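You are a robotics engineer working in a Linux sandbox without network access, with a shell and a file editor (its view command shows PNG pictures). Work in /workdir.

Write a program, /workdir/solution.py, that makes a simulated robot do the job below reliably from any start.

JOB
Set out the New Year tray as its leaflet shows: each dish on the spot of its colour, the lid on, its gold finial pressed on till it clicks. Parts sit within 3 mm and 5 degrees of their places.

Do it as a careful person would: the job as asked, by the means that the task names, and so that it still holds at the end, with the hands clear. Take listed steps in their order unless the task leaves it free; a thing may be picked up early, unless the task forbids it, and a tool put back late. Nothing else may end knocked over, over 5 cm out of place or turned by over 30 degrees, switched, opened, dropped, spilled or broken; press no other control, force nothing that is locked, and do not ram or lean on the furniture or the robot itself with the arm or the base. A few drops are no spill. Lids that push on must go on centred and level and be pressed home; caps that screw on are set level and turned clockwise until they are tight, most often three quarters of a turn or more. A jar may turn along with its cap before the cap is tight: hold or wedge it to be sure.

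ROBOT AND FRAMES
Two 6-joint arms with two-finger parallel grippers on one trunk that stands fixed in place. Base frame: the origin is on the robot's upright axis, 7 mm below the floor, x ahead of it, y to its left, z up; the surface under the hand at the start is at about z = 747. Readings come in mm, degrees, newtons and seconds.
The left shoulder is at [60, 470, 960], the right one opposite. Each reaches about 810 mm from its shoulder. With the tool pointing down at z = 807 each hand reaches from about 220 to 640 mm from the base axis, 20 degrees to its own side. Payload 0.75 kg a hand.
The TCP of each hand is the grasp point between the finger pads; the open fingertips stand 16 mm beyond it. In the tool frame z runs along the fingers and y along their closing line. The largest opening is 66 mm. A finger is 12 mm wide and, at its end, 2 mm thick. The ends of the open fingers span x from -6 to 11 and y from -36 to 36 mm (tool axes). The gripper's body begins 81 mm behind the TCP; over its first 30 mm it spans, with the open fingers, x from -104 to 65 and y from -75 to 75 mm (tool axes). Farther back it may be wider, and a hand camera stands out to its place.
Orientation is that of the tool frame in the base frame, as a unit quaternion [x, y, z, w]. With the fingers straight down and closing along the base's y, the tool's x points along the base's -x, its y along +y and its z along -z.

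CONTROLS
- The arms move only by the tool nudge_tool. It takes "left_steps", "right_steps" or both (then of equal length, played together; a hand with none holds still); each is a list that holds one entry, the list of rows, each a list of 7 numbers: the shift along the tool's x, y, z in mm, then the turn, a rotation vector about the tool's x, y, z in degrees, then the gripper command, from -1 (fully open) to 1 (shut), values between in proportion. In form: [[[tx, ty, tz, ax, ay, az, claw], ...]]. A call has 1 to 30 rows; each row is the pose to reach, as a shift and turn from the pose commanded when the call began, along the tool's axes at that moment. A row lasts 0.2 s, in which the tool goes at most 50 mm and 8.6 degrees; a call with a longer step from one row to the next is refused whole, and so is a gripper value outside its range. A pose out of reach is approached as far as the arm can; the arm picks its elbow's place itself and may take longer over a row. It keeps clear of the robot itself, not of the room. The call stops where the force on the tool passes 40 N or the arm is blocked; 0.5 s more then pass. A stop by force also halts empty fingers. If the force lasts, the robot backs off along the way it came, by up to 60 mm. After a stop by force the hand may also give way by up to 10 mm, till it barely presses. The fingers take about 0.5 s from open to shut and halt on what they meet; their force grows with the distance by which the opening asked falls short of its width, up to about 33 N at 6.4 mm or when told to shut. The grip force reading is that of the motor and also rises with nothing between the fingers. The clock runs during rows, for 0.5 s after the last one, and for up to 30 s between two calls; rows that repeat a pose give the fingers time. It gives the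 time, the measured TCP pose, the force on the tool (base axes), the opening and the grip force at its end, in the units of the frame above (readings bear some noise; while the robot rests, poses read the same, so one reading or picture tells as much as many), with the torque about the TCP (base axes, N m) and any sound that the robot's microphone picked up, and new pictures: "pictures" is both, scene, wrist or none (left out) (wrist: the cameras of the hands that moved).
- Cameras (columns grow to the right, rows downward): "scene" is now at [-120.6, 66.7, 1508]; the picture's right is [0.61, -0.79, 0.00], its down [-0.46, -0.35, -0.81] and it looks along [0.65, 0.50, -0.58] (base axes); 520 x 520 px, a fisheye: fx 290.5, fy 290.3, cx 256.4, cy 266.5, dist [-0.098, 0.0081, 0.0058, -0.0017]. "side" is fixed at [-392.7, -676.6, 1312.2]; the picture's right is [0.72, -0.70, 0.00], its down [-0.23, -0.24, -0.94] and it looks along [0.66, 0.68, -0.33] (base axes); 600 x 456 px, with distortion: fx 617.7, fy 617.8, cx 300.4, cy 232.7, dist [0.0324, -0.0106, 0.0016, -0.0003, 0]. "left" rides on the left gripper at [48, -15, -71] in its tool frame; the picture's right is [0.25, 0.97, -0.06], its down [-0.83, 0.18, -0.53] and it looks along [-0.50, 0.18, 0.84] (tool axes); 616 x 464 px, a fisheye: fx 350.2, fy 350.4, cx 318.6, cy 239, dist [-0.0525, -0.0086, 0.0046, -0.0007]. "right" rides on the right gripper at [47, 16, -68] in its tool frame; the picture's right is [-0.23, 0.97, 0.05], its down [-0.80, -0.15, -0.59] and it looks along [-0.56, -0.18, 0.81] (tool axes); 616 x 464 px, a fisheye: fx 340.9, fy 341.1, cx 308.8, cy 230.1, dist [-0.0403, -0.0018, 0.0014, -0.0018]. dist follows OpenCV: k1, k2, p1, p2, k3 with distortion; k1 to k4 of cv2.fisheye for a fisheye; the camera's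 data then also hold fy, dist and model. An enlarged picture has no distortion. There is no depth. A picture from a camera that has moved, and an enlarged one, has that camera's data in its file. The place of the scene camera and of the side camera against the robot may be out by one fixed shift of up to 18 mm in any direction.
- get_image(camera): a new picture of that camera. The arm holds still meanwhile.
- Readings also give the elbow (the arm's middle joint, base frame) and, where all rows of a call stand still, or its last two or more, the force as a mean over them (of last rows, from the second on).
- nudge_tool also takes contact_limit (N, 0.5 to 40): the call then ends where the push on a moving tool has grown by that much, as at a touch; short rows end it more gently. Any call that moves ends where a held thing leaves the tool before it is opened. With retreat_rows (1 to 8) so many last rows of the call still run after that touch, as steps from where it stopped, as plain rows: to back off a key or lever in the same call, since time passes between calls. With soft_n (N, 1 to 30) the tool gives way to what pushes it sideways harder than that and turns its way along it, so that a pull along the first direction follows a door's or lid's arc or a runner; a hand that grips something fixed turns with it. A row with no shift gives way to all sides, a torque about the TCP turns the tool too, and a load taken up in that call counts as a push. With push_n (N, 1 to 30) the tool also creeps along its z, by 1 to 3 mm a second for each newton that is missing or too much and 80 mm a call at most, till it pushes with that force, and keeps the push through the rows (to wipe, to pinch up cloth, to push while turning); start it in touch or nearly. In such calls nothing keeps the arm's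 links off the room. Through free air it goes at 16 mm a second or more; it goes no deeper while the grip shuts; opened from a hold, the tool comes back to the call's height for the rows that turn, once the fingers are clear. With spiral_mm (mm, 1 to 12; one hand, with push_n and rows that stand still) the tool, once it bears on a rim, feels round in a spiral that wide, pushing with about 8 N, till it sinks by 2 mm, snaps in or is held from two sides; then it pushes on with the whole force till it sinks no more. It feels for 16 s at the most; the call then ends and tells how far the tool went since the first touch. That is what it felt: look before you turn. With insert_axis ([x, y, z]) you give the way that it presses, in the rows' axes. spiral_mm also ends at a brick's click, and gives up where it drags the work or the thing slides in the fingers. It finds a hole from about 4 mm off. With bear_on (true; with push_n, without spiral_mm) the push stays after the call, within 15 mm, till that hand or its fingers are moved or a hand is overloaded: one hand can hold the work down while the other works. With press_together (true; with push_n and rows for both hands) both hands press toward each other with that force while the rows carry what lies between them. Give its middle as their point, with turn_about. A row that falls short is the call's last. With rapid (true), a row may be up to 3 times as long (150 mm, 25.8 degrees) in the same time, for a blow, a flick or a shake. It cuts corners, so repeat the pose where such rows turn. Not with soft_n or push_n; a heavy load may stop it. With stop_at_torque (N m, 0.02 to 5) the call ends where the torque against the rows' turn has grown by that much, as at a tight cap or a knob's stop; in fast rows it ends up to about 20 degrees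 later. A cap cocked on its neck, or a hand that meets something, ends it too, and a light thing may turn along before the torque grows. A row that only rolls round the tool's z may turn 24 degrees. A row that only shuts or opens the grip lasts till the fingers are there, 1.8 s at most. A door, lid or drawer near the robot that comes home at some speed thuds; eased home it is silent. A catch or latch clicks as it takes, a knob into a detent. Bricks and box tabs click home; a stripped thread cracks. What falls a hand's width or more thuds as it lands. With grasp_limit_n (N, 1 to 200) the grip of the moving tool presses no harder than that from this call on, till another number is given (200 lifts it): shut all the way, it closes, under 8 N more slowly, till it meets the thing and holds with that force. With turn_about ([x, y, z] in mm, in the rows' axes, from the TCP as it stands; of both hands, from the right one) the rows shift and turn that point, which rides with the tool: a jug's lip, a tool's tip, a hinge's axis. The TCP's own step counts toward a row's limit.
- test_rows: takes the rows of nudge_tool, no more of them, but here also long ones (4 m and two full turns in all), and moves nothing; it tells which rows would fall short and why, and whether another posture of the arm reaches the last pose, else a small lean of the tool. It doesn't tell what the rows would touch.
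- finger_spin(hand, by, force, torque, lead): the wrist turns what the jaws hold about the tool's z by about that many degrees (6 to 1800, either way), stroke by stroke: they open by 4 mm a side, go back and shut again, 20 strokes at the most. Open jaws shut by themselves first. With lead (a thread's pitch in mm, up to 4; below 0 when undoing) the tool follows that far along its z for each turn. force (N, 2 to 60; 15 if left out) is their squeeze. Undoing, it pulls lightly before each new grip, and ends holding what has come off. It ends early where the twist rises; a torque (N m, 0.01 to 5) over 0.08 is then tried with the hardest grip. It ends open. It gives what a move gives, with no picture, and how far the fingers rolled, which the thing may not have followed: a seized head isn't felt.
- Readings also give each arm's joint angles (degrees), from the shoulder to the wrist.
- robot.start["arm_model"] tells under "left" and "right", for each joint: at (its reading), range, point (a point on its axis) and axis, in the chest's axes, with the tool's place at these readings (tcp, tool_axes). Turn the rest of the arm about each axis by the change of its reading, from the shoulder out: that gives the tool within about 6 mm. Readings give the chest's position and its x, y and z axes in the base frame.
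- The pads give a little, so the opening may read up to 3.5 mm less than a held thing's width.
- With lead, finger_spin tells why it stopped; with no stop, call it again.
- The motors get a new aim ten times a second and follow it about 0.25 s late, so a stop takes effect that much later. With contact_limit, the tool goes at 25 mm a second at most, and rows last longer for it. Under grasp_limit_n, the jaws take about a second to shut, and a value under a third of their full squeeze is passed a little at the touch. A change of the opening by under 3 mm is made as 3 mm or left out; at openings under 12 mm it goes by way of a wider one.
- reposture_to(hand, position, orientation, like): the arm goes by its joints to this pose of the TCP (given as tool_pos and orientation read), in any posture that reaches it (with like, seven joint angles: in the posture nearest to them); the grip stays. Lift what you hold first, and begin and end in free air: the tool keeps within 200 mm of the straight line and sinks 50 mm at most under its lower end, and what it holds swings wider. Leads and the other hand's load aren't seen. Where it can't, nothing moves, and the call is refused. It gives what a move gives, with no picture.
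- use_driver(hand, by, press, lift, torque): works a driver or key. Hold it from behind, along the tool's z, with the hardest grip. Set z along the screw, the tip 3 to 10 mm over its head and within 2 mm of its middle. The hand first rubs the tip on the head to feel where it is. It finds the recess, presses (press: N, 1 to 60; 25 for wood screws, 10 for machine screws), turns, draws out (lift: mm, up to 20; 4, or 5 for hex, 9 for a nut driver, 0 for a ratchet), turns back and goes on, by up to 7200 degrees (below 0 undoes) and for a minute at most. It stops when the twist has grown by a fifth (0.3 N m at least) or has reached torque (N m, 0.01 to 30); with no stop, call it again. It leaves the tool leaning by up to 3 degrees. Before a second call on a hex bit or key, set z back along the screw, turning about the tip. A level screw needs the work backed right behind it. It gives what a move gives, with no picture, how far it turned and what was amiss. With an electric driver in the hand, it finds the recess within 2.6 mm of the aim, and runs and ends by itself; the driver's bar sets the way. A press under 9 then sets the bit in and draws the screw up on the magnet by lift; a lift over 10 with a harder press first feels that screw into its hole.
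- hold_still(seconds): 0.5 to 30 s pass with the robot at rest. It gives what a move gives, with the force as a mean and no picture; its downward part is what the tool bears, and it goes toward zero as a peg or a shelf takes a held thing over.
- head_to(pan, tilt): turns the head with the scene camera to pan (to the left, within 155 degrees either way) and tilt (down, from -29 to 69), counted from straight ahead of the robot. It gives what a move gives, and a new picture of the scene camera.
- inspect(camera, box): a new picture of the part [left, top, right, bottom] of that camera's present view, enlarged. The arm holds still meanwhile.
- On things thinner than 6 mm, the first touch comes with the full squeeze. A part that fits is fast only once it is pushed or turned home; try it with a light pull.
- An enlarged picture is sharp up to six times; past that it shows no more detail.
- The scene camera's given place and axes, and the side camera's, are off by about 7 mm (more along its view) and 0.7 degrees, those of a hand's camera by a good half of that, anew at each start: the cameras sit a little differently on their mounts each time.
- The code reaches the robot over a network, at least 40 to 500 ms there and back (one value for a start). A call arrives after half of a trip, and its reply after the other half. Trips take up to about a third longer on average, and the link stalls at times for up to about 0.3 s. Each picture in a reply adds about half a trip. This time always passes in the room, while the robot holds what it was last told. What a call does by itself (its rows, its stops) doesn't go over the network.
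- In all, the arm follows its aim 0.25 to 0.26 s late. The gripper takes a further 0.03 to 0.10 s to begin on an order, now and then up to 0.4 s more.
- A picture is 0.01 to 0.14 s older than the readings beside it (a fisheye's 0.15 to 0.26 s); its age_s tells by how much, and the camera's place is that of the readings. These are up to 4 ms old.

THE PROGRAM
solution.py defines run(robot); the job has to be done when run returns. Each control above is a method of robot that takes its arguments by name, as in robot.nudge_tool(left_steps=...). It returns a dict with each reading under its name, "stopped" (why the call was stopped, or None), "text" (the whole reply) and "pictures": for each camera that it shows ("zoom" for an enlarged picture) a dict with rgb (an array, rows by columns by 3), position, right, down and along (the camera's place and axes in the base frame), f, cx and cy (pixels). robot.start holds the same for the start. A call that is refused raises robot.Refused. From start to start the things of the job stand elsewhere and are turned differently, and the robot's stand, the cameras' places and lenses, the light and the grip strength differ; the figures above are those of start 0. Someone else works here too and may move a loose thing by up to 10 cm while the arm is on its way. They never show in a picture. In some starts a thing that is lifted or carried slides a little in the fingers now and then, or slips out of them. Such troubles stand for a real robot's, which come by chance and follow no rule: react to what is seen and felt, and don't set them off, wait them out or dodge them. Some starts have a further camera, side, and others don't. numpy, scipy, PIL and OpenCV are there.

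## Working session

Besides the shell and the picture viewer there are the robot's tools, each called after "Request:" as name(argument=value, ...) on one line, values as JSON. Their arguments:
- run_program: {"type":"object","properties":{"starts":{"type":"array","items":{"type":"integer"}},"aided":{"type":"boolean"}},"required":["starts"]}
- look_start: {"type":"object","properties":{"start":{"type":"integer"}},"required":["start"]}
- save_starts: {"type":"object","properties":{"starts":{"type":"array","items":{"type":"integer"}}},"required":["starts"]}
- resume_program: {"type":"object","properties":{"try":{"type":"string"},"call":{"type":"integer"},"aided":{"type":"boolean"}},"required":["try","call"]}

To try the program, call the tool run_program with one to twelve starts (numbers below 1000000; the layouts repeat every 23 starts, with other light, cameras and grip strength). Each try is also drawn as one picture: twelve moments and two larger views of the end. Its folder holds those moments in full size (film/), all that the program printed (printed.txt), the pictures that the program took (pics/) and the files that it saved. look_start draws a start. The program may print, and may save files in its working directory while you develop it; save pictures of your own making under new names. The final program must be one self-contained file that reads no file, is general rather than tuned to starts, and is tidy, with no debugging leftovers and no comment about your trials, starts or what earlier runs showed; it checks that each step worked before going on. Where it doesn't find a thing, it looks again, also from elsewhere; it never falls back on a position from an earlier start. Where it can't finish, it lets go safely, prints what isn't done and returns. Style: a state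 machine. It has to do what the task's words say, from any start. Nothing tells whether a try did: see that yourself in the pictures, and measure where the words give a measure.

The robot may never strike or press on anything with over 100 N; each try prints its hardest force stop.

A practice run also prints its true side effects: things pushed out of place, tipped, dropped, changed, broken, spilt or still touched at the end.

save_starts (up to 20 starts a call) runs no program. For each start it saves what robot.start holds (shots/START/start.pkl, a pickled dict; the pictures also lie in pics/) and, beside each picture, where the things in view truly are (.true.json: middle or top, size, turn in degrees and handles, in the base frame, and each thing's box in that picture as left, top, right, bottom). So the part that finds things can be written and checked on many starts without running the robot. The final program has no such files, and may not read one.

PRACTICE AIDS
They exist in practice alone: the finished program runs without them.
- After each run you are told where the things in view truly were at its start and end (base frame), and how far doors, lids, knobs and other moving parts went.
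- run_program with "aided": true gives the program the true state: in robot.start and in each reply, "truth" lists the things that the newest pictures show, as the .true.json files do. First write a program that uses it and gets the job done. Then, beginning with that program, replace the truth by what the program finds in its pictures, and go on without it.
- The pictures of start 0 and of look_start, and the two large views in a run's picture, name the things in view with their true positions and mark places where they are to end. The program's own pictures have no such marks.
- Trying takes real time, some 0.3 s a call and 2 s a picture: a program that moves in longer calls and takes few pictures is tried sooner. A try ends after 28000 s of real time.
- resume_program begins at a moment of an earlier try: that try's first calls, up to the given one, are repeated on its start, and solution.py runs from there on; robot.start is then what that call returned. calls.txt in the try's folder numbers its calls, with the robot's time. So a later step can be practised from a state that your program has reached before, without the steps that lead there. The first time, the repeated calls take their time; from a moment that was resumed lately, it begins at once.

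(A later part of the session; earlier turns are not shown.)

```bash
cd /workdir && cat src/d_arm.py src/e_table.py
```

```text
# ---------------------------------------------------------------- arms

FULL_OPENING = 66.0
ROW_TURN = 7.0
RUN_UP = 14.0


class Linkage:
    """Kinematics of an arm. Joints: azimuth, shoulder, elbow bend, roll, wrist bend, spin."""

    AXES = (2, 1, 1, 2, 1, 2)

    def __init__(self, model, chest):
        real = [k for k, (low, high) in enumerate(model["range"]) if high > low]
        points = moved(chest, np.array(model["point"])[real])
        axes = np.array(model["axis"])[real] @ chest[:3, :3].T
        rotation = Rotation.from_matrix(np.transpose(model["tool_axes"])).as_matrix()
        tool = chest @ pose(model["tcp"], rotation)
        self.shoulder = points[1]
        self.upper = norm(points[2] - points[1])
        self.fore = norm(points[4] - points[2])
        self.hand = norm(tool[:3, 3] - points[4])
        joints = self.joints(tool)
        signs = np.sign((self.jacobian(joints)[3:].T * axes).sum(1))
        ends = joints[:, None] + signs[:, None] * (np.array(model["range"]) - np.array(model["at"])[:, None])[real]
        self.low, self.high = ends.min(1), ends.max(1)
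        self.low[[2, 4]] = 8.0, 12.0

    def frames(self, joints):
        frame, result = pose(self.shoulder), []
        for axis, angle, link in zip(self.AXES, joints, (0, self.upper, self.fore, 0, 0, self.hand)):
            result.append(frame)
            rotation = turn(np.eye(3)[axis] * angle)
            frame = frame @ pose(link * rotation[:, 2], rotation)
        return result + [frame]

    def tool(self, joints):
        return self.frames(joints)[-1]

    def jacobian(self, joints):
        """Shift and turn of the tool for one degree of each joint."""
        *frames, tool = self.frames(joints)
        axes = np.array([frame[:3, axis] for frame, axis in zip(frames, self.AXES)])
        levers = tool[:3, 3] - np.array([frame[:3, 3] for frame in frames])
        return np.r_[np.radians(np.cross(axes, levers)).T, axes.T]

    def joints(self, tools):
        """Elbow-up postures for tool poses; the arm is stretched where they are too far."""
        x, y, z = (tools[..., :3, 3] - self.hand * tools[..., :3, 2] - self.shoulder).T
        cosine = (x * x + y * y + z * z - self.upper ** 2 - self.fore ** 2) / (2 * self.upper * self.fore)
        elbow = np.arccos(np.clip(cosine, -1, 1))
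        shoulder = np.arctan2(np.hypot(x, y), z) - np.arctan2(
            self.fore * np.sin(elbow), self.upper + self.fore * np.cos(elbow))
        azimuth = np.arctan2(y, x)
        forearm = (turn(np.multiply.outer(np.degrees(azimuth), UP))
                   @ turn(np.multiply.outer(np.degrees(shoulder + elbow), [0, 1, 0])))
        w = np.einsum("...ki,...kj->ij...", forearm, tools[..., :3, :3])
        wrist = np.arctan2(w[1, 2], w[0, 2]), np.arccos(np.clip(w[2, 2], -1, 1)), np.arctan2(w[2, 1], -w[2, 0])
        return np.degrees([azimuth, shoulder, elbow, *wrist]).T

    def margin(self, joints):
        """Room left to the nearest joint limit; a degree of the shoulder counts most."""
        return (np.minimum(joints - self.low, self.high - joints) * [1, 4, 1, 1, 1, 1.5]).min(-1)

    def loads(self, joints):
        """Rough gravity torque on each joint, with 1 for the shoulder of a stretched arm."""
        *frames, tool = self.frames(joints)
        shoulder, elbow, wrist = (frames[k][:3, 3] for k in (1, 2, 4))
        weights = ((1, 0.35, (shoulder + elbow) / 2), (2, 0.35, (elbow + wrist) / 2),
                   (5, 0.3, 0.6 * wrist + 0.4 * tool[:3, 3]))
        torques = np.zeros(6)
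        for last, weight, place in weights:
            for k in range(1, last + 1):
                lever, axis = place - frames[k][:3, 3], frames[k][:3, self.AXES[k]]
                torques[k] += weight * (lever[0] * axis[1] - lever[1] * axis[0])
        return torques / 400


class Deviation:
    """Learns how far the tool truly lies from its reading, as a Gaussian process over postures."""

    WANDER = spread(1.0, 1.0, 0.35, 0.35)
    PLAY = spread(0.5, 0.4, 0.15, 0.2)
    REACH = np.array([25, 25, 40, 25, 30, 90.0])

    def __init__(self, linkage):
        self.linkage = linkage
        self.sightings = []
        self.recent = np.zeros(6)

    def causes(self, joints):
        """Effect on the tool of joint offsets, sag and a misplaced base, one column for each."""
        jacobian = self.linkage.jacobian(joints)
        lever = self.linkage.tool(joints)[:3, 3] - self.linkage.shoulder
        base_turn = np.r_[np.radians(np.cross(np.eye(3), lever)).T, np.eye(3)]
        return np.c_[jacobian * [1.0, 1.0, 1.5, 2.5, 2.5, 2.5],
                     jacobian * self.linkage.loads(joints) * [0, 1.0, 2.0, 10, 10, 0],
                     np.eye(6)[:, :3] * 6.0, base_turn * 0.4]

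    def kernel(self, these, those):
        gaps = (np.array([s[0] for s in these])[:, None] - np.array([s[0] for s in those])) / self.REACH
        near = np.exp(-0.5 * (gaps ** 2).sum(2))
        return np.vstack([s[1] for s in these]) @ np.vstack([s[1] for s in those]).T + np.kron(near, self.WANDER)

    def covariance(self, sightings):
        result = self.kernel(sightings, sightings)
        for k, sighting in enumerate(sightings):
            result[6 * k:6 * k + 6, 6 * k:6 * k + 6] += self.PLAY + sighting[3]
        return result

    def learn(self, joints, error, doubt):
        """Take in an error that was seen with so much doubt."""
        expected, own = self.at(joints), self.doubt(joints)
        self.sightings = [s for s in self.sightings[-69:] if norm((s[0] - joints) / self.REACH) > 0.12]
        self.sightings.append((joints, self.causes(joints), error, doubt))
        self.precision = inv(self.covariance(self.sightings))
        self.weights = self.precision @ np.concatenate([s[2] for s in self.sightings])
        self.recent = np.zeros(6)
        self.recent = expected + own @ solve(own + doubt, error - expected) - self.at(joints)

    def at(self, joints):
        if not self.sightings:
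            return np.zeros(6)
        fading = np.exp(-0.5 * norm((joints - self.sightings[-1][0]) / self.REACH) ** 2)
        return self.kernel([(joints, self.causes(joints))], self.sightings) @ self.weights + fading * self.recent

    def doubt(self, joints):
        unseen = spread(5, 5, 3, 3)
        if not self.sightings:
            return unseen
        here = [(joints, self.causes(joints))]
        link = self.kernel(here, self.sightings)
        return inv(inv(self.kernel(here, here) - link @ self.precision @ link.T + self.PLAY) + inv(unseen))


class Arm:
    """One arm: keeps track of its commanded pose and makes up for the friction of its joints."""

    PARKED = np.array([0, 0, 70, 0, 110, 0.0])
    LEAST_STEPS = np.array([0.04, 0.08, 0.08, 0.1, 0.1, 0.25])
    # Degrees that each joint gives under one newton metre.
    SOFTNESS = np.array([0.25, 0.2, 0.25, 0.65, 0.65, 0.65])
    # First guess at how far the command leads each joint while that turns back and forward.
    LAGS = np.array([[-0.14, -1.6, -0.6, -0.15, -0.15, -0.2], [0.14, -0.35, -0.15, 0.15, 0.15, 0.2]])
    LAG_DOUBTS = np.array([0.06, 0.15, 0.1, 0.06, 0.06, 0.1])

    def __init__(self, robot, side):
        start = robot.start
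        self.robot, self.side = robot, side
        chest = pose(start["chest position"], np.transpose(start["chest axes"]))
        self.linkage = Linkage(start["arm_model"][side], chest)
        self.deviation = Deviation(self.linkage)
        self.clicks = 0
        self.note(start)
        self.command, self.command_known = self.reading, False
        self.opening, self.lags = FULL_OPENING, self.LAGS.copy()

    def note(self, reply):
        rotation = Rotation.from_quat(reply[self.side + "_orientation"]).as_matrix()
        self.reply, self.reading = reply, pose(reply[self.side + "_tool_pos"], rotation)
        self.gap = reply[self.side + "_finger_gap"]
        self.force = np.array(reply.get(self.side + "_mean force", reply[self.side + "_force"]))
        self.clicks += any(sound in str(reply.get("heard")) for sound in ("snap", "click"))

    @property
    def joints(self):
        return self.linkage.joints(self.reading)

    @property
    def tool(self):
        """Where the tool truly is, as far as that is known."""
        return nudged(self.reading, self.deviation.at(self.joints))

    def posture(self, tool):
        """The joint readings at which the tool truly has this pose."""
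        joints = self.linkage.joints(tool)
        for _ in range(3):
            joints = self.linkage.joints(nudged(tool, -self.deviation.at(joints)))
        return joints

    def play(self, commands, **options):
        """Send commanded poses as rows."""
        claw = 1 - 2 * self.opening / FULL_OPENING
        while commands:
            rows = []
            for command in commands[:30]:
                step = inv(self.command) @ command
                rows.append([*map(float, step[:3, 3]), *map(float, turn_vector(step)), float(claw)])
                if norm(rows[-1][3:6]) > 165:
                    break
            self.note(self.robot.nudge_tool(**{self.side + "_steps": [rows]}, **options))
            self.command, commands = commands[len(rows) - 1], commands[len(rows):]
            if self.reply["stopped"] or "out of reach" in self.reply["text"]:
                self.command, self.command_known = self.at_ease() if self.reply["stopped"] else self.reading, False
                raise Setback(f"the {self.side} arm stopped: {self.reply['stopped'] or 'out of reach'}")

    def regain_command(self):
        """Give the arm, in free air, a commanded pose that is known again."""
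        if self.command_known:
            return
        target = self.linkage.tool(np.clip(self.joints, self.linkage.low + 2, self.linkage.high - 2))
        self.note(self.robot.reposture_to(
            hand=self.side, position=target[:3, 3].tolist(),
            orientation=Rotation.from_matrix(target[:3, :3]).as_quat().tolist(),
            like=list(self.reply[self.side + "_joint angles"])))
        self.command, self.command_known = target, not self.reply["stopped"]

    def lag_scale(self, joints):
        """The shoulder's friction grows with its load."""
        return np.array([1, 0.25 + max(self.linkage.loads(joints)[1], 0), 1, 1, 1, 1])

    def lag(self):
        return (self.linkage.joints(self.command) - self.joints) / self.lag_scale(self.joints)

    def follow(self, path, free=True):
        """Move through postures, one for each row, leading each joint by what it will trail."""
        linkage = self.linkage
        lag, anchor, run, commands = self.lag(), self.joints, np.zeros(6), [self.command]
        for joints in path:
            step = joints - anchor
            moving = abs(step) > self.LEAST_STEPS
            run = np.where(moving, np.where(step * run > 0, run + step, step), run)
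            anchor = np.where(moving, joints, anchor)
            usual = np.where(step > 0, self.lags[1], self.lags[0])
            straining = ((lag - usual) * step > 0) & (abs(run) < 0.6)
            lag = np.where(moving & ~straining, usual, lag)
            aim = np.clip(joints + lag * self.lag_scale(joints), linkage.low + 0.5, linkage.high - 0.5)
            last, change = commands[-1], difference(linkage.tool(aim), commands[-1])
            parts = int(max(norm(change[:3]) / 48, norm(change[3:]) / 8.3)) + 1
            commands += [nudged(last, change * (k + 1) / parts) for k in range(parts)]
        self.play(commands[1:] + commands[-1:])
        if free and self.command_known:
            self.learn_lags(run, self.lag() - lag)

    def learn_lags(self, run, excess):
        """Go mainly by the tool's position, which the robot aims for more exactly than its orientation."""
        jacobian = self.linkage.jacobian(self.joints) * self.lag_scale(self.joints)
        weighted = jacobian.T / np.square([0.4, 0.4, 0.4, 0.35, 0.35, 0.35]) @ jacobian
        change = solve(weighted + np.diag(self.LAG_DOUBTS ** -2), weighted @ excess)
        for k in np.flatnonzero(abs(run) > 0.5):
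            self.lags[int(run[k] > 0), k] += 0.6 * np.clip(change[k], -0.4, 0.4)

    def paced(self, postures, stride):
        """One posture for each row on the way through the given ones, with a gentle start and end."""
        postures = np.array([self.joints, *postures])
        tools = [self.linkage.tool(joints) for joints in postures]
        steps = np.array([difference(after, before) for before, after in zip(tools, tools[1:])])
        rows = np.max([norm(steps[:, :3], axis=1) / stride, norm(steps[:, 3:], axis=1) / ROW_TURN,
                       abs(np.diff(postures, axis=0)).max(1) / ROW_TURN], 0)
        rows = np.r_[0, np.cumsum(rows)]
        speeds = np.r_[0.35, 0.7, np.ones(max(int(rows[-1] - 1.1), 0)), 0.7, 0.35] if rows[-1] > 1 else np.ones(2)
        return np.transpose([np.interp(np.cumsum(speeds) / speeds.sum() * rows[-1], rows, angles) for angles in postures.T])

    def line(self, start, end):
        """Postures on the straight line between two true tool poses."""
        change = difference(end, start)
        count = int(max(norm(change[:3]) / 12, norm(change[3:]) / 8)) + 1
        return [self.posture(nudged(start, change * (k + 1) / count)) for k in range(count)]

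    def move(self, tool, stride, free=True):
        self.follow(self.paced(self.line(self.tool, tool), stride), free)

    def travel(self, tool, floor):
        """Take the empty hand to a pose; it swings over with the TCP no lower than the floor."""
        def above(frame):
            return raised(frame, max(floor - frame[2, 3], 0))

        if not self.command_known:
            self.move(above(self.tool), 15)
            self.regain_command()
        swing = np.linspace(self.posture(above(self.tool)), self.posture(above(tool)), 12)
        swing = [self.posture(above(nudged(self.linkage.tool(joints), self.deviation.at(joints)))) for joints in swing]
        self.follow(self.paced(self.line(self.tool, above(self.tool)) + swing, 35))
        if tool[2, 3] < floor:
            self.move(tool, 14)

    def park(self, floor):
        """Hold the hand high, out of the head camera's way."""
        if abs(self.joints - self.PARKED).max() > 5:
            self.travel(nudged(self.linkage.tool(self.PARKED), self.deviation.at(self.PARKED)), floor)

    def settle(self, tool, tolerance, points=FINGERTIP[None]):
        """Go to a pose, and try again until points that ride on the tool are in place.

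        The joints stick and slip over short ways, so each new try takes a run-up from above.
        """
        for attempt in range(5):
            errors = moved(self.tool, points) - moved(tool, points)
            error = max(norm(errors[:, :2], axis=1).max(), abs(errors[:, 2]).max() / 2)
            if error < tolerance * (1 + 0.15 * attempt) or attempt == 4:
                return error
            start = self.tool if errors[:, 2].min() > 4 else raised(tool, RUN_UP)
            self.follow(self.paced(self.line(self.tool, start) + self.line(start, tool), 6))

    def bear_down(self, newtons):
        """Press straight down harder by about this much."""
        torques = -newtons * np.degrees(self.linkage.jacobian(self.joints)[2]) / 1000
        self.play([self.linkage.tool(self.linkage.joints(self.command) + self.SOFTNESS * torques)] * 3)

    def at_ease(self):
        """The commanded pose in which the arm stays where it is and presses on nothing."""
        return self.linkage.tool(self.joints + self.lags.mean(0) * self.lag_scale(self.joints))

    def relax(self):
        self.play([self.at_ease()] * 3)

    def set_opening(self, opening):
        self.opening = opening
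        self.play([self.command] * 3)


# ---------------------------------------------------------------- the things on the table

WORK_ZONE = (200, 800), (-300, 810)
TABLE_HEIGHT = 752.0
COLOURS = {"green": (0.26, 0.51, 0.23), "white": (0.36, 0.33, 0.31),
           "blue": (0.18, 0.30, 0.52), "yellow": (0.54, 0.40, 0.06)}
WANTED = Counter({("lid", ""): 1, ("cup", ""): 1, **{("dish", colour): 2 for colour in COLOURS}, ("finial", ""): 1})


def colour_misfits(samples):
    """How far the samples' middle colour lies from each of the named colours."""
    colour = np.median(samples, 0)
    return norm(colour / (colour.sum() + 1e-6) - np.array(list(COLOURS.values())), axis=1)


def shared_out(misfits, times):
    """Names for patches of colour, each name used so many times."""
    return [list(COLOURS)[k // times] for k in linear_sum_assignment(np.repeat(misfits, times, 1))[1]]


def colour_of(view, part):
    """The colour of a dish's inner walls. Other parts need no colour to tell them apart."""
    if part.kind != "dish":
        return ""
    walls = part.outer(np.vstack([loop_edges(inset(DISH_CORNERS, WALL) + z * UP)[:, :3] for z in (24, 27, 30)]))
    walls = walls[view.shows(walls) & ~part.hides(walls, view.camera[:3, 3])]
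    if not len(walls):
        return "unseen"
    misfits = colour_misfits(view.colours(walls))
    return list(COLOURS)[misfits.argmin()] if misfits.min() < 0.2 else "other"


def disc(radius):
    points = grid(*[np.linspace(-radius, radius, 11)] * 2)
    return points[norm(points, axis=1) <= radius]


def zone_places(height, spacing):
    return grid(*[np.arange(low, high, spacing) for low, high in WORK_ZONE], [height])


def find_tray(view):
    """The empty tray, its scale chosen so that it stands at about the height of the table."""
    eye, found = view.camera[:3, 3], []
    for scale in (0.9, 0.95, 1.0, 1.05, 1.1):
        tray = Part("tray", np.eye(4), scale)
        for frame in view.search(tray, zone_places(TABLE_HEIGHT, 6), 1):
            ray = np.r_[unit(frame[:3, 3] - eye), 0, 0, 0]
            found.append((view.fit([tray.at(frame)], spread(3, 3, 1, 3) + 30 ** 2 * np.outer(ray, ray)), tray))
    fit, tray = max(found, key=lambda pair: pair[0].match)
    if fit.match < 0.55:
        return None
    ratio = (TABLE_HEIGHT - eye[2]) / (fit.frame[2, 3] - eye[2])
    return replace(tray, frame=pose(eye + ratio * (fit.frame[:3, 3] - eye), fit.frame[:3, :3]), scale=ratio * tray.scale)


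class Table:
    """The tray, the board, the leaflet and the loose parts, as they were last seen."""

    def __init__(self, view, tray):
        self.tray, self.scale, self.level, self.parts = tray, tray.scale, tray.frame[2, 3], []
        patch = np.pad(disc(0.6 * SPOT_RADIUS), ((0, 0), (0, 1))) + TRAY_FLOOR * UP
        self.spots = shared_out([colour_misfits(view.colours(tray.outer(patch + SPOT_CIRCLE * bearing(45 * k))))
                                 for k in range(8)], 2)
        self.board = self.leaflet = self.order = None

    def find_fixture(self, view, kind, offsets, doubt):
        """The board or the leaflet, at about one of these offsets from the tray."""
        model = Part(kind, np.eye(4), 1.0)
        fits = [view.fit([model.at(frame)], doubt) for frame in view.search(model, self.tray.frame[:3, 3] + offsets, 4)]
        fit = max(fits, key=lambda fit: fit.match, default=None)
        return model.at(fit.frame) if fit and fit.match > 0.35 else None

    def find_board(self, view):
        offsets = grid(np.arange(-120, 120, 5), np.arange(-270, 270, 5), [-BOARD_THICKNESS])
        self.board = self.find_fixture(view, "board", offsets, spread(8, 6, 0.6, 1.5))

    def read_leaflet(self, view):
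        """Find the leaflet behind the tray, and read the order of the dishes from its steps 3 to 6."""
        offsets = grid(np.arange(110, 330, 6), np.arange(-200, 200, 6), [-5])
        self.leaflet = self.find_fixture(view, "leaflet", offsets, spread(10, 6, 1.5, 2))
        if self.leaflet:
            page, patch, misfits = self.leaflet.frame @ PAGE, np.pad(disc(8), ((0, 0), (1, 0))), []
            paper = np.median(view.colours(moved(page, patch + [0, -100, PAGE_ROWS[0] + 15])), 0)
            for step in range(2, 6):
                icon = patch + [0, PAGE_COLUMNS[step % 5 + 1] + 14, PAGE_ROWS[step // 5] - 13]
                misfits.append(colour_misfits(view.colours(moved(page, icon)) / paper))
            dishes = [("dish", colour) for colour in shared_out(np.square(misfits), 1)]
            self.order = [("cup", ""), *dishes, ("lid", ""), ("finial", "")]

    def having(self, kind, colour=""):
        return [part for part in self.parts if (part.kind, part.colour) == (kind, colour)]

    def besides(self, *parts):
        return [other for other in (self.tray, *self.parts) if other not in parts]

    def obstacles(self, part):
        return [*filter(None, (self.board, self.leaflet)), *self.besides(part)]

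    def missing(self):
        return WANTED - Counter((part.kind, part.colour) for part in self.parts)

    def places(self, part):
        """The poses in which a part would be in its place."""
        floor = raised(self.tray.frame, TRAY_FLOOR * self.scale)
        if part.kind == "dish":
            return [floor @ upright(SLOT_CIRCLE * self.scale * bearing(45 * k), 45 * k)
                    for k, colour in enumerate(self.spots) if colour == part.colour]
        if part.kind == "finial":
            return [raised(lid.frame, FLANGE_TOP * self.scale) for lid in self.having("lid") if self.in_place(lid)]
        return [floor]

    def sits_at(self, part, place):
        offset = inv(place) @ part.frame
        return (norm(offset[:2, 3]) < 4 and abs(offset[2, 3]) < 2.5 and tilt_of(offset) < 4
                and (part.kind != "dish" or abs(yaw_of(offset)) < 6))

    def in_place(self, part):
        return any(self.sits_at(part, place) for place in self.places(part))

    def free_places(self, part):
        return [place for place in self.places(part)
                if not any(self.sits_at(twin, place) for twin in self.having(part.kind, part.colour) if twin is not part)]

    def tray_group(self, *without):
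        return [self.tray] + [part for part in self.parts if part not in without and self.in_place(part)]

    def open_steps(self):
        return [step for step in self.order or WANTED if sum(map(self.in_place, self.having(*step))) < WANTED[step]]

    def rested(self, view, part, flat):
        """A camera tells distance poorly, so slide the part along the line of sight till it rests on something.

        Standing flat, it needs support under much of its foot; tilted, under any point.
        """
        if flat:
            part = part.at(upright(part.frame[:3, 3], yaw_of(part.frame)))
        shifts = np.linspace(-0.08, 0.08, 321)[:, None] * (part.frame[:3, 3] - view.camera[:3, 3])
        points = part.hull() + shifts[:, None]
        ground = self.level + TRAY_FLOOR * self.scale * (self.tray.beside(points) < 8)
        if self.board:
            ground -= BOARD_THICKNESS * (self.board.beside(points) > 0)
        for other in self.parts:
            if other.frame[2, 3] < part.frame[2, 3] - 20:
                top = other.frame[2, 3] + other.scale * other.shape.columns[0].top
                ground = np.maximum(ground, top * (other.beside(points) < 0))
        gaps, lowest = np.quantile(points[..., 2] - ground, (0.17, 0.05) if flat else (0, 0), axis=1)
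        misfits = (gaps ** 2 + lowest ** 2) / 0.5 + (norm(shifts, axis=1) / 40) ** 2
        best, weights = misfits.argmin(), np.exp(misfits.min() - misfits)
        rivals = np.pad(shifts - shifts[best], ((0, 0), (0, 3)))
        doubt = (spread(2, 0.2, 0, 1.5) if flat else spread(5, 4, 3, 3)) + rivals.T * weights @ rivals / weights.sum()
        return replace(part, frame=pose(shifts[best] - gaps[best] * UP) @ part.frame, doubt=doubt)

    def measure(self, view, part, doubt, tries=120):
        """Fit a part near its pose; it counts as standing flat unless a free pose fits clearly better."""
        others = self.besides(part)
        free = view.fit([part], doubt, others, tries)
        flat = view.fit([self.rested(view, part.at(free.frame), True)], spread(2, 0.5, 0.4, 2), others, 20)
        standing = self.rested(view, part.at(flat.frame), True)
        level = abs(flat.frame[2, 3] - standing.frame[2, 3]) + part.radius * np.radians(tilt_of(flat.frame)) < 3.5
        if level and flat.match > (0.85 if tilt_of(free.frame) < 5 else 0.95) * free.match:
            return flat, standing
        if norm(free.frame[:3, 3] - view.camera[:3, 3]) < 300:
            return free, replace(part, frame=free.frame, doubt=spread(2, 2, 1.5, 1.5))
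        return free, self.rested(view, part.at(free.frame), False)

    def confirm(self, view):
        """Follow the tray and the known parts; forget those that are no longer where they were."""
        group = self.tray_group()
        for doubt, tries in ((spread(3, 1, 0.3, 2), 120), (spread(40, 1, 0.3, 6), 3000)):
            fit = view.fit(group, doubt, self.besides(*group), tries)
            if fit.match > 0.5:
                break
        else:
            return False
        shift(group, upright([*fit.frame[:2, 3], self.level], yaw_of(fit.frame)))
        view.camera = self.tray.frame @ inv(fit.frame) @ view.camera
        covered = any(part.kind == "lid" for part in group)
        for part in list(self.parts):
            if covered and part in group and part.kind in ("cup", "dish"):
                continue
            fit, seen = self.measure(view, part, part.doubt + spread(2, 1, 3, 2), 40)
            if fit.match < 0.55 or colour_of(view, seen) != part.colour:
                self.parts.remove(part)
            elif not self.in_place(seen) and part.gone_from(seen.frame) > (14 if tilt_of(part.frame) > 4 else 2):
                part.frame, part.doubt = seen.frame, seen.doubt
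        return True

    def discover(self, view):
        """Look for the missing parts, upright or tilted; the plainest are taken first."""
        for part in filter(None, (self.leaflet, *self.besides())):
            view.strike(part)
        for least, leans in ((0.74, [0]), (0.6, [0, 16])):
            for kind in ("lid", "cup", "dish", "finial"):
                count = sum(number for (wanted, _), number in self.missing().items() if wanted == kind)
                if count:
                    self.discover_kind(view, Part(kind, np.eye(4), self.scale), count, leans, least)

    def discover_kind(self, view, model, count, leans, least):
        found = [self.measure(view, model.at(frame), spread(3, 1, 1, 4) + lean * spread(1.5, 2, 2, 2), 30 + 20 * lean)
                 for lean in leans for frame in view.search(model, zone_places(self.level, 5), 2 * count + 3, lean)]
        for fit, part in sorted(found, key=lambda pair: -pair[0].match):
            outline = view.outline([part])
            part.colour = colour_of(view, part)
            fresh = view.shows(moved(part.frame, outline[:, :3])).mean() > 0.5
            if fit.match > least and fresh and self.missing()[part.kind, part.colour]:
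                self.parts.append(part)
                view.strike(part)

    def free_spots(self, part):
        """Places on the board where the part could be put down, however it is turned."""
        spots = zone_places(self.level, 10)
        spots = spots[self.board.beside(spots) < -0.8 * part.radius] if self.board else spots[:0]
        room = np.min([other.beside(spots) for other in (self.leaflet, *self.besides(part))], 0) - part.radius
        return spots[room > 4], room[room > 4]


def shift(group, frame):
    """Give the first part of a group a new pose; the rest ride along."""
    change = frame @ inv(group[0].frame)
    for part in group:
        part.frame = change @ part.frame
```

```bash
cd /workdir && cat src/f_eyes.py src/g_plan.py src/z_rec.py; cat tools/inject.py
```

```text
# ---------------------------------------------------------------- cameras

DOWN = turn([0, 180, 0])


class Head:
    """The head camera. Its place is corrected once the hand has measured the tray."""

    AIMS = ((10, 50), (28, 42), (-6, 58))

    def __init__(self, robot):
        self.robot, self.aim, self.picture, self.correction = robot, None, None, np.eye(4)

    def turn_to(self, aim):
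        if aim != self.aim:
            self.aim, self.picture = aim, self.robot.head_to(pan=aim[0], tilt=aim[1])["pictures"]["scene"]

    def view(self, *regions):
        """Enlarged pictures of regions, each given by points, as one view."""
        camera, pictures = self.correction @ camera_of(self.picture), []
        for points in regions:
            pixels = pixels_of(self.picture, moved(inv(camera), points))
            pixels = np.clip(pixels, 0, np.subtract(self.picture["rgb"].shape[1::-1], 1))
            box = [*map(int, pixels.min(0)), *map(int, pixels.max(0))]
            pictures.append(self.robot.inspect(camera="scene", box=box)["pictures"]["zoom"])
        return joined(pictures, camera)

    def overview(self):
        (near, far), (right, left) = WORK_ZONE
        middle, breaks = (near + far) / 2, np.linspace(right, left, 4)
        return self.view(*[grid(ahead, (low - 15, high + 15), [TABLE_HEIGHT + 13])
                           for ahead in ((near, middle + 20), (middle - 20, far)) for low, high in zip(breaks, breaks[1:])])


class Hand(Arm):
    """An arm with its camera, whose mounting is measured against the fingertips that it sees."""

    def __init__(self, robot, side):
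        super().__init__(robot, side)
        picture = robot.start["pictures"][side]
        self.bracket = inv(self.reading) @ camera_of(picture)
        axes = leverage(self.bracket, np.eye(4)) @ np.kron(np.eye(2), self.bracket[:3, :3])
        fingers = Part("fingers", np.eye(4), 1.0, shape=finger_shape(self.gap))
        fit = hand_view(picture, self.bracket).fit([fingers], axes @ spread(2.5, 4.5, 0.25, 0.25) @ axes.T, tries=200)
        self.mount = inv(fit.frame) @ self.bracket if fit.match > 0.7 else self.bracket

    def look(self):
        picture = self.robot.get_image(camera=self.side)["pictures"][self.side]
        self.reading = camera_of(picture) @ inv(self.bracket)
        view = hand_view(picture, self.mount)
        for piece in finger_pieces(self.gap):
            view.blank(piece)
        view.camera = self.tool @ self.mount
        return view

    def overlook(self, spot, floor):
        """A look from high above a spot on the table, or as near to it as is easy to reach."""
        offset = (spot - self.linkage.shoulder) * [1, 1, 0]
        self.travel(upright(spot, heading(offset)) @ pose([min(430 - norm(offset), 0), 0, 190], DOWN), floor)
        return self.look()

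    def sight(self, view, group, others, slacks=()):
        """Find a group of parts, and share what is amiss out between their pose and the tool's.

        slacks are further doubts to be tried if the group is not where it was.
        """
        part, joints, tool = group[0], self.joints, self.tool
        lever = leverage(tool, part.frame)
        own = lever @ self.deviation.doubt(joints) @ lever.T
        reach = own + part.doubt + spread(1.5, 1.5, 0.5, 1)
        least = 0.48 if part.kind == "tray" else 0.6
        fit = view.refit(group, [reach + slack for slack in (0, *slacks)], others, least + 0.1)
        if fit.match < least or fit.points < 25 or colour_of(view, part.at(fit.frame)) not in (part.colour, "unseen"):
            return False
        surprise, noise = difference(squared_up(part, fit.frame), part.frame), noise_of(fit)
        doubt = part.doubt
        if surprise @ solve(own + doubt + noise, surprise) > 30:
            displaced = surprise * ([1, 1, 0, 0, 0, 1] if part.kind == "tray" else 1)
            doubt = doubt + np.diag(4 * displaced ** 2)
        gain, back = doubt @ inv(own + doubt + noise), inv(lever)
        self.deviation.learn(joints, self.deviation.at(joints) - back @ surprise, back @ (doubt + noise) @ back.T)
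        shift(group, nudged(part.frame, gain @ surprise))
        part.doubt = doubt - gain @ doubt + spread(0.3, 0, 0, 0.15)
        view.camera = self.tool @ self.mount
        return True

    def grip_on(self, view, part, grip, others):
        """The tool's pose in the frame of the part that it holds, as the camera sees it."""
        tool = self.tool
        part = part.at(tool @ inv(grip))
        axes = leverage(tool @ pose(FINGERTIP - 5 * UP), part.frame) @ np.kron(np.eye(2), tool[:3, :3])
        play, *slides = (axes @ np.diag(np.square(sizes)) @ axes.T for sizes in (
            [0.8, 0.3, 0.7, 0.7, 1.2, 1.2], [3, 0.8, 3, 2, 5, 3], [6, 1, 5, 4, 14, 5]))
        fit = view.refit([part], [play, *slides], others, 0.78)
        if fit.match < 0.45:
            raise Setback(f"the {part} is not to be seen in the fingers")
        surprise, noise = difference(squared_up(part, fit.frame), part.frame), noise_of(fit)
        play = play * max(1, surprise @ solve(play + noise, surprise) / 4)
        return inv(nudged(part.frame, play @ solve(play + noise, surprise))) @ tool

    def gauge(self, tray):
        """Look at the tray from near and far, which tells its true size and how the arm deviates."""
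        offset = (tray.frame[:3, 3] - self.linkage.shoulder) * [1, 1, 0]
        stage, distance = upright(tray.frame[:3, 3], heading(offset)), norm(offset)
        looks = []
        for back, side, height, yaw in ((max(90, distance - 470), 0, 220, 0), (max(10, distance - 560), 0, 100, 0),
                                        (70, 70, 150, -60), (70, -70, 150, 60)):
            self.travel(stage @ upright([-back, side, height], yaw) @ pose(rotation=DOWN), tray.frame[2, 3] + 100)
            view = self.look()
            lever = leverage(self.tool, tray.frame)
            fit = view.fit([tray], spread(12, 8, 1, 2) + lever @ spread(5, 5, 3, 3) @ lever.T, tries=800)
            if fit.match > 0.55:
                looks.append((self.reading, self.joints, inv(fit.frame) @ view.camera))
        if len(looks) < 2:
            raise Setback("the hand camera does not find the tray")

        def errors(x, y, z, yaw, percent):
            """How the arm deviated at each look, if the tray stood there and were so much larger."""
            cameras = [upright([x, y, z], yaw) @ pose(seen[:3, 3] * (1 + percent / 100), seen[:3, :3]) for *_, seen in looks]
            return np.concatenate([difference(camera @ inv(self.mount), look[0]) for camera, look in zip(cameras, looks)])

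        noise, guess = spread(0.4, 0.6, 0.2, 0.1), np.r_[tray.frame[:3, 3], yaw_of(tray.frame), 0]
        slopes = np.transpose([errors(*guess + step) - errors(*guess) for step in np.eye(5)])
        weighted = slopes.T @ inv(self.deviation.covariance([(joints, self.deviation.causes(joints), None, noise)
                                                             for _, joints, _ in looks]))
        found = guess - solve(weighted @ slopes + np.diag(np.array([15, 15, 8, 1, 2]) ** -2.0), weighted @ errors(*guess))
        for (_, joints, _), error in zip(looks, errors(*found).reshape(-1, 6)):
            self.deviation.learn(joints, error, noise)
        return Part("tray", upright(found[:3], found[3]), tray.scale * (1 + found[4] / 100), doubt=spread(0.5, 0, 0, 0.3))


def hand_view(picture, camera):
    return View([picture], camera, 330.0, (-1.25, -0.85), (1.25, 0.8))


def noise_of(fit):
    return 10 * inv(fit.information + 0.01 * np.eye(6))


def squared_up(part, frame):
    """A round part shows no turn about its axis, so it keeps the one that it had."""
    if part.kind in ("tray", "dish"):
        return frame
    return frame @ upright([0, 0, 0], yaw_of(inv(frame) @ part.frame))


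# ---------------------------------------------------------------- planning

# How a kind of part is taken: the width between the fingers, how deep they reach and how far the hand
# leans (each with its cost), how far each finger opens to let go, and how many light pushes may seat it.
Handling = namedtuple("Handling", "width depths leans release pushes")
WALL_LEANS = {0: 0, 13: 0.4, 25: 1.3, 36: 2.8, 46: 4.5, 55: 7.5}
HANDLING = {"dish": Handling(WALL, {10: 0, 7.5: 1}, WALL_LEANS, 2.6, 2),
            "cup": Handling(CUP_WALL, {10: 0}, WALL_LEANS, 2.6, 5),
            "lid": Handling(12, {9.5: 0}, {0: 0, 8: 0.5, 16: 2, 24: 4.5, 34: 12}, 8, 3),
            "finial": Handling(30, {13: 0}, {0: 0, 8: 0.5, 16: 2, 24: 4.5, 36: 12, 50: 20}, 8, 2)}

AMPLE_ROOM = 10.0
# The front and top of the plate that carries the arms, and the corners of the wrist that may meet it.
PLATE_FRONT, PLATE_TOP = 187.0, 850.0
WRIST_CORNERS = np.r_[grid([-104], [-35, 35], [-92, -125]), grid([65], [-35, 35], [-70, -95]),
                      grid([-35, 35], [-75, 75], [-81]), grid([-35, 35], [-40, 40], [-160])]

# grip is the tool's pose in the part's frame; place is where the part is to stand.
Move = namedtuple("Move", "cost hand part grip place")


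def grip_sites(kind):
    """Points where the fingers can close, each with the direction along their width and a cost."""
    if kind != "dish":
        radius = CUP_RADIUS - CUP_WALL / 2 if kind == "cup" else 0
        return [(radius * bearing(angle), angle + 90, 0) for angle in np.arange(0, 360 if radius else 180, 15.0)]
    corners = inset(DISH_CORNERS, WALL / 2)
    walls = np.roll(corners, -1, 0) - corners
    return [(corners[k] + share * walls[k], heading(walls[k]), cost) for k, share, cost in (
        (2, 0.5, 0), (3, 0.5, 0), (0, 0.48, 0), (5, 0.52, 0), (0, 0.62, 0.8), (5, 0.38, 0.8), (0, 0.34, 0.8), (5, 0.66, 0.8))]


def grips_of(part):
    """The ways to take a part, and what each costs."""
    handling, grips, costs = HANDLING[part.kind], [], []
    leans = sorted({way * lean for lean in handling.leans for way in (-1, 1)})
    for (point, yaw, cost), flip, lean, depth in product(grip_sites(part.kind), (0, 180), leans, handling.depths):
        costs.append(cost + handling.depths[depth] + handling.leans[abs(lean)])
        depth = depth * min(part.scale, 1) - 4 * abs(np.sin(np.radians(lean)))
        grips.append(upright(part.scale * point + (part.height - depth / 2) * UP, yaw + flip)
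                     @ pose(rotation=turn([0, 180 + lean, 0])) @ pose(depth / 2 / np.cos(np.radians(lean)) * UP - FINGERTIP))
    room = room_inside(part, np.array(grips), WALL + 8)
    return np.array(grips)[room > 0], (costs + 0.1 * np.maximum(3 - room, 0) ** 2)[room > 0]


def hand_at(tools, gap):
    return np.einsum("kij,pj->kpi", tools[:, :3, :3], hand_points(gap), optimize=True) + tools[:, None, :3, 3]


def room_inside(part, grips, gap):
    """How near the finger in a dish comes to the walls other than the one that it grips."""
    if part.kind != "dish":
        return np.full(len(grips), AMPLE_ROOM)
    points, walls = hand_at(grips, gap), side_planes(part.scale * inset(DISH_CORNERS, WALL))
    beyond = points @ walls[:, :3].T + walls[:, 3]
    gripped = abs(grips[:, None, :3, 1] @ walls[:, :3].T) > 0.85
    room = np.maximum(-np.where(gripped, -np.inf, beyond).max(2), points[..., 2] - part.height)
    inner = (np.where(gripped, beyond, -np.inf).max(2) < 0) & (beyond.max(2) < 20)
    return np.where(inner, room, AMPLE_ROOM).min(1)


def room_for(tools, gap, others):
    """How near the hand comes to other things in each of its poses, up to an ample distance."""
    points, room = hand_at(tools, gap), np.full(len(tools), AMPLE_ROOM)
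    owners, numbers = np.nonzero(points[..., 2] < AMPLE_ROOM + max(
        other.frame[2, 3] + other.height for other in others if other.kind != "leaflet"))
    low = points[owners, numbers]
    x, y, z = low.T.copy()
    for other in others:
        if other.kind == "leaflet":
            near = other.clearance(tools[:, :3, 3]) < 170
            room[near] = np.minimum(room[near], other.clearance(points[near]).min(1) - 20)
            continue
        near = z < other.frame[2, 3] + other.height + AMPLE_ROOM
        if other.kind != "board":
            near &= (x - other.frame[0, 3]) ** 2 + (y - other.frame[1, 3]) ** 2 < (other.radius + AMPLE_ROOM) ** 2
        np.minimum.at(room, owners[near], other.clearance(low[near]))
    return room


def reach_costs(hand, tools):
    """How awkward tool poses are for the arm, and the wrist's spin in each."""
    tools = nudged(tools, -hand.deviation.at(hand.linkage.joints(pose(tools[:, :3, 3].mean(0), DOWN))))
    low, high = (hand.linkage.joints(raised(tools, height)) for height in (0, 55))
    margin = np.minimum(hand.linkage.margin(low), hand.linkage.margin(high))
    costs = 3 * (np.maximum(40 - margin, 0) / 28) ** 2 + (low[:, 3] / 45) ** 2 + np.maximum(15 - margin, 0)
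    x, _, z = np.moveaxis(tools[:, :3, :3] @ WRIST_CORNERS.T + tools[:, :3, 3:], 1, 0)
    clear = ((x > PLATE_FRONT) | (z > PLATE_TOP)).all(1)
    return np.where(clear & (margin > 5), costs, np.inf), low[:, 5]


class Planner:
    """Finds the easiest way to bring one part to its place, if need be by way of a free spot."""

    def __init__(self, table, hands, part, whim):
        """whim varies the costs, so that a way that has failed is not chosen again and again."""
        self.table, self.hands, self.part = table, hands, part
        self.others = table.obstacles(part)
        self.width = HANDLING[part.kind].width * part.scale
        self.grips, self.costs = grips_of(part)
        self.costs += min(whim, 3) * np.random.default_rng(whim).random(len(self.costs))

    def ends(self, hand, frames, taking):
        """Costs and wrist spins, by pose and grip, of taking or leaving the part in these poses."""
        tools = (np.asarray(frames)[:, None] @ self.grips).reshape(-1, 4, 4)
        costs, spins = reach_costs(hand, tools)
        able = np.isfinite(costs)
        if taking:
            room = room_for(tools[able], self.width + 8, self.others)
            costs[able] += np.where(room > 0, 0.15 * np.maximum(5 - room, 0) ** 2, np.inf)
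        else:
            room = room_for(tools[able], self.width + 2 * HANDLING[self.part.kind].release, self.others)
            costs[able] += np.where(room > -5.5, 0.12 * np.maximum(2 - room, 0) ** 2, np.inf)
        return costs.reshape(len(frames), -1), spins.reshape(len(frames), -1)

    def legs(self, starts, goals):
        """The best move for each pair of a start and a goal, by start and goal."""
        totals = []
        for hand in self.hands:
            (taking, before), (leaving, after) = self.ends(hand, starts, True), self.ends(hand, goals, False)
            totals.append(taking[:, None] + leaving + self.costs + ((before[:, None] - after) / 200) ** 2)
        totals = np.concatenate(totals, -1)
        return [[Move(costs.min(), self.hands[costs.argmin() // len(self.grips)], self.part,
                      self.grips[costs.argmin() % len(self.grips)], goal) for costs, goal in zip(row, goals)] for row in totals]

    def goals(self):
        yaws = [0] if self.part.kind == "dish" else range(0, 360, 15)
        return [place @ upright([0, 0, 0], yaw) for place in self.table.free_places(self.part) for yaw in yaws]

    def direct(self):
        return cheapest(self.legs([self.part.frame], self.goals())[0])

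    def stopovers(self):
        """Poses on free spots of the board, within both arms' reach if possible, and what the lack of room costs at each."""
        spots, room = self.table.free_spots(self.part)
        frames, costs = [], []
        while len(spots) and len(frames) < 140:
            stretch = np.max([norm(spots - hand.linkage.shoulder, axis=1) for hand in self.hands], 0)
            best = (np.minimum(room, 16) - 0.08 * stretch).argmax()
            frames += [upright(spots[best], yaw) for yaw in range(0, 360, 30)]
            costs += [0.02 * max(14 - room[best], 0) ** 2] * 12
            far = norm(spots - spots[best], axis=1) > 35
            spots, room = spots[far], room[far]
        return frames, costs

    def indirect(self):
        """The first of two moves, with the cost of both."""
        frames, costs = self.stopovers()
        if not frames:
            return None
        return cheapest(first._replace(cost=first.cost + cheapest(seconds).cost + cost + 3) for first, seconds, cost
                        in zip(self.legs([self.part.frame], frames)[0], self.legs(frames, self.goals()), costs))

    def aside(self, away):
        """A move that only takes the part from where it is, and keeps it away from a pose."""
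        frames, costs = self.stopovers()
        if not frames:
            return None
        return cheapest(move._replace(cost=move.cost + cost) for move, cost in zip(self.legs([self.part.frame], frames)[0], costs)
                        if min(apart(move.place, away), apart(move.place, self.part.frame)) > 100)

    def resting_place(self, hand, grip):
        """The handiest free spot for the part that the hand holds; None if there is none."""
        frames, costs = self.stopovers()
        if not frames:
            return None
        self.grips = grip[None]
        efforts, spins = self.ends(hand, frames, False)
        costs = costs + efforts[:, 0] + ((spins[:, 0] - hand.joints[5]) / 100) ** 2 + apart(np.array(frames), self.part.frame) / 100
        return frames[costs.argmin()] if costs.min() < np.inf else None


def cheapest(moves):
    return min(filter(None, moves), key=lambda move: move.cost, default=None)


def next_move(table, hands, parts, whim):
    """The best move toward getting one of the parts placed; None if there is none."""
    planners = [Planner(table, hands, part, whim) for part in parts]
    move = cheapest(planner.direct() for planner in planners)
    if move.cost > 3.5:
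        move = cheapest([move, *(planner.indirect() for planner in planners)])
    if move.cost == np.inf:
        loose = [other for other in table.parts if other not in parts and not table.in_place(other)]
        nearest = [other for other in loose if apart(other.frame, parts[0].frame) < other.radius + parts[0].radius + 15]
        move = cheapest([move, *(Planner(table, hands, other, whim).aside(parts[0].frame) for other in nearest)])
    return move if move.cost < np.inf else None


def route(hand, part, grip, goal):
    """Poses of a held, level part on its way to the goal, bowed toward the shoulder where reach calls for it."""
    shares = np.linspace(0, 1, 25)
    line = np.linspace(part.frame[:3, 3], goal[:3, 3], len(shares))
    inward = np.sin(np.pi * shares)[:, None] * unit((hand.linkage.shoulder - line) * [1, 1, 0])
    spin = yaw_of(inv(part.frame) @ goal)
    for bow, extra in product((0, 40, 80, -60, 130, 200), (0, -360, 360)):
        frames = upright(line + bow * inward, yaw_of(part.frame) + shares * (spin + extra))
        joints = np.array([hand.posture(frame @ grip) for frame in frames])
        if hand.linkage.margin(joints).min() > 3 and abs(np.diff(joints, axis=0)).max() < 60:
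            return frames
    raise Setback(f"there is no way to carry the {part}")


# ======== dev recorder
import pickle as _pk, os as _os
np.set_printoptions(precision=2, suppress=True, linewidth=200)
_print = print; _tf = open('trace.txt', 'w')
def print(*a):
    _print(*a, file=_tf, flush=True)
    if str(a[0]).startswith(('Error', 'Not done')): _print(*a)
class _Rec:
    def __init__(s, robot):
        s._r = robot; s.start = robot.start; s.Refused = robot.Refused; s.n = 0; s.truth = robot.start.get('truth')
        s._f = open('log.pkl', 'wb'); s._put(('start', {}, robot.start))
    def _put(s, item): _pk.dump(item, s._f); s._f.flush()
    def mark(s, tag, **kw): s._put(('mark', dict(tag=tag, **kw), None))
    def __getattr__(s, name):
        fn = getattr(s._r, name)
        def call(**kw):
            s.n += 1
            try: r = fn(**kw)
            except s.Refused as e:
                s._put((name, kw, str(e))); print('REFUSED', name, e); raise
            s._put((name, kw, r))
            if r.get('truth'): s.truth = r['truth']
            for line in r['text'].split('\n'):
                if name not in ('inspect', 'get_image') and not line.startswith(('time_s', 'left_', 'right_', 'chest', 'head pan', 'left joints', 'right joints', 'stops so far')): print('   [%d %s] %s' % (s.n, name, line[:260]))
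            return r
        return call
_run = run
def run(robot):
    global REC
    REC = _Rec(robot)
    try: _run(REC)
    except Exception:
        import traceback; print('Error', traceback.format_exc()[-700:])

def _wrap(cls, name, after=None, before=None):
    fn = getattr(cls, name)
    def call(self, *a, **k):
        pre = before(self, *a, **k) if before else None
        r = fn(self, *a, **k)
        if after: after(self, r, pre, *a, **k)
        return r
    call.__name__ = name; setattr(cls, name, call)
_F = [None]; _f1 = lambda v: ' '.join('%.1f' % x for x in v)
def _fitlog(s, r, pre, parts, doubt, others=(), tries=120):
    _F[0] = r
    if s.focal < 500 and parts[0].kind != 'fingers':
        d = lambda P: [(p.kind, p.frame, p.scale, p.colour) for p in P]
        REC.mark('fit', camera=s.camera, parts=d(parts), others=d(others), doubt=doubt, tries=tries, fit=tuple(r), n=REC.n)
_wrap(View, 'fit', _fitlog)
_wrap(View, 'refit', lambda s, r, pre, parts, doubts, others, enough: r is _F[0] or _fitlog(s, r, pre, parts, doubts[0], others))
_wrap(Hand, 'look', lambda s, r, pre: REC.mark('look', mount=s.mount, gap=s.gap, side=s.side, reading=s.reading, tool=s.tool, n=REC.n))
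_wrap(Hand, 'sight', lambda s, r, pre, view, group, *a: print('     #%d sight %s %s m%.2f n%d sur [%s] moved [%s]' % (REC.n, group[0], 'ok' if r else 'FAIL', _F[0].match, _F[0].points, _f1(difference(squared_up(group[0].at(pre), _F[0].frame), pre)), _f1(difference(group[0].frame, pre)))), lambda s, view, group, *a: group[0].frame)
_wrap(Hand, 'grip_on', lambda s, r, pre, view, part, grip, others: print('     #%d held m%.2f n%d change [%s] gap %.1f' % (REC.n, _F[0].match, _F[0].points, _f1(difference(inv(r) @ grip @ pose(FINGERTIP), pose(FINGERTIP))), s.gap)))
_wrap(Arm, 'settle', lambda s, r, pre, tool, *a: print('     #%d settle %d calls left %.1f [%s]' % (REC.n, REC.n - pre, r, _f1(difference(s.tool, tool)))), lambda s, *a: REC.n)
_wrap(Arm, 'follow', lambda s, r, pre, path, free=True: REC.mark('follow', side=s.side, before=pre, goal=path[-1], rows=len(path), joints=s.joints, command=s.linkage.joints(s.command), lags=s.lags.copy(), free=free, n=REC.n), lambda s, *a, **k: (s.joints, s.linkage.joints(s.command)))
_wrap(Arm, 'bear_down', lambda s, r, pre, n: print('     #%d bear F [%s] at [%s] %s' % (REC.n, _f1(s.force), _f1(s.reading[:3, 3]), s.reply.get('heard'))))
_wrap(Job, 'watch', lambda s, r, pre: print('     #%d OFF [%s]' % (REC.n, _f1(difference(s.part.frame, s.goal)))))
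_wrap(Job, 'release', lambda s, r, pre: print('  => %s %s [%s] m%.2f' % (s.part, 'PLACED' if s.placing else 'parked', _f1(difference(inv(s.goal) @ s.part.frame, np.eye(4))), _F[0].match)))
_wrap(Job, 'choose', lambda s, r, pre: r.__name__ == 'approach' and print('  MOVE %s by %s from [%s] to [%s] placing %s lean %.0f site [%s]' % (s.part, s.hand.side, _f1(s.part.frame[:3, 3]), _f1(s.goal[:3, 3]), s.placing, 180 - tilt_of(s.grip), _f1(moved(s.grip, FINGERTIP)))))
_wrap(Table, 'discover', lambda s, r, pre, v: print('     discover: was missing', dict(pre) if len(pre) < 5 else 'all', 'now', dict(s.missing()), [(str(p), _f1(p.frame[:3, 3]), round(tilt_of(p.frame))) for p in s.parts[11 - sum(pre.values()):]] if len(pre) < 5 else s.scale), lambda s, v: s.missing())
for _n in 'prepare survey search choose approach grasp lift carry lower press release recover take_bearings finish'.split():
    _wrap(Job, _n, None, lambda s, _n=_n: (REC.mark('state', name=_n, n=REC.n, part=str(s.part)), print('  #%d %s' % (REC.n, _n))))
_wrap(Head, 'overview', lambda s, r, pre: REC.mark('overview', camera=r.camera, n=REC.n))
def _snap(s):
    t = s.table; d = lambda p: p and (p.kind, p.frame, p.scale, p.colour, p.doubt)
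    REC.mark('world', n=REC.n, tray=d(t.tray), board=d(t.board), leaflet=d(t.leaflet), parts=[d(p) for p in t.parts], spots=t.spots, order=t.order, level=t.level,
             hands=[{k: v for k, v in vars(h.deviation).items() if k != 'linkage'} for h in s.hands], whim=s.setbacks)
_wrap(Job, 'choose', None, _snap)

# ======== dev: let parts go on the way, to practise the recovery
_rng = None; _dropped = Counter()
_carry = Job.carry
def carry(self):
    global _rng
    _rng = _rng or np.random.default_rng(int(10 * self.robot.start['left_tool_pos'][0]) + SEED)
    key = (self.part.kind, self.part.colour)
    if not self.placing or self.returning or _dropped[key] >= DROPS.get(self.part.kind, 0): return _carry(self)
    hand = self.hand; follow = hand.follow; d = _rng.uniform(*RANGE)
    def cut(path, free=True):
        P = np.array([hand.linkage.tool(j)[:2, 3] for j in path]); left = norm(P - P[-1], axis=1)
        if left[0] < 15: return follow(path, free)
        _dropped[key] += 1
        k = max(int((left > d).sum()), 2); follow(path[:k], free)
        hand.opening = hand.gap + 8; follow(path[k - 1:k + 1], free); hand.set_opening(0)
        raise Setback('INJECTED drop of the %s %.0f mm short' % (self.part, left[min(k, len(left) - 1)]))
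    hand.follow = cut
    try: return _carry(self)
    finally: del hand.follow
Job.carry = carry
```

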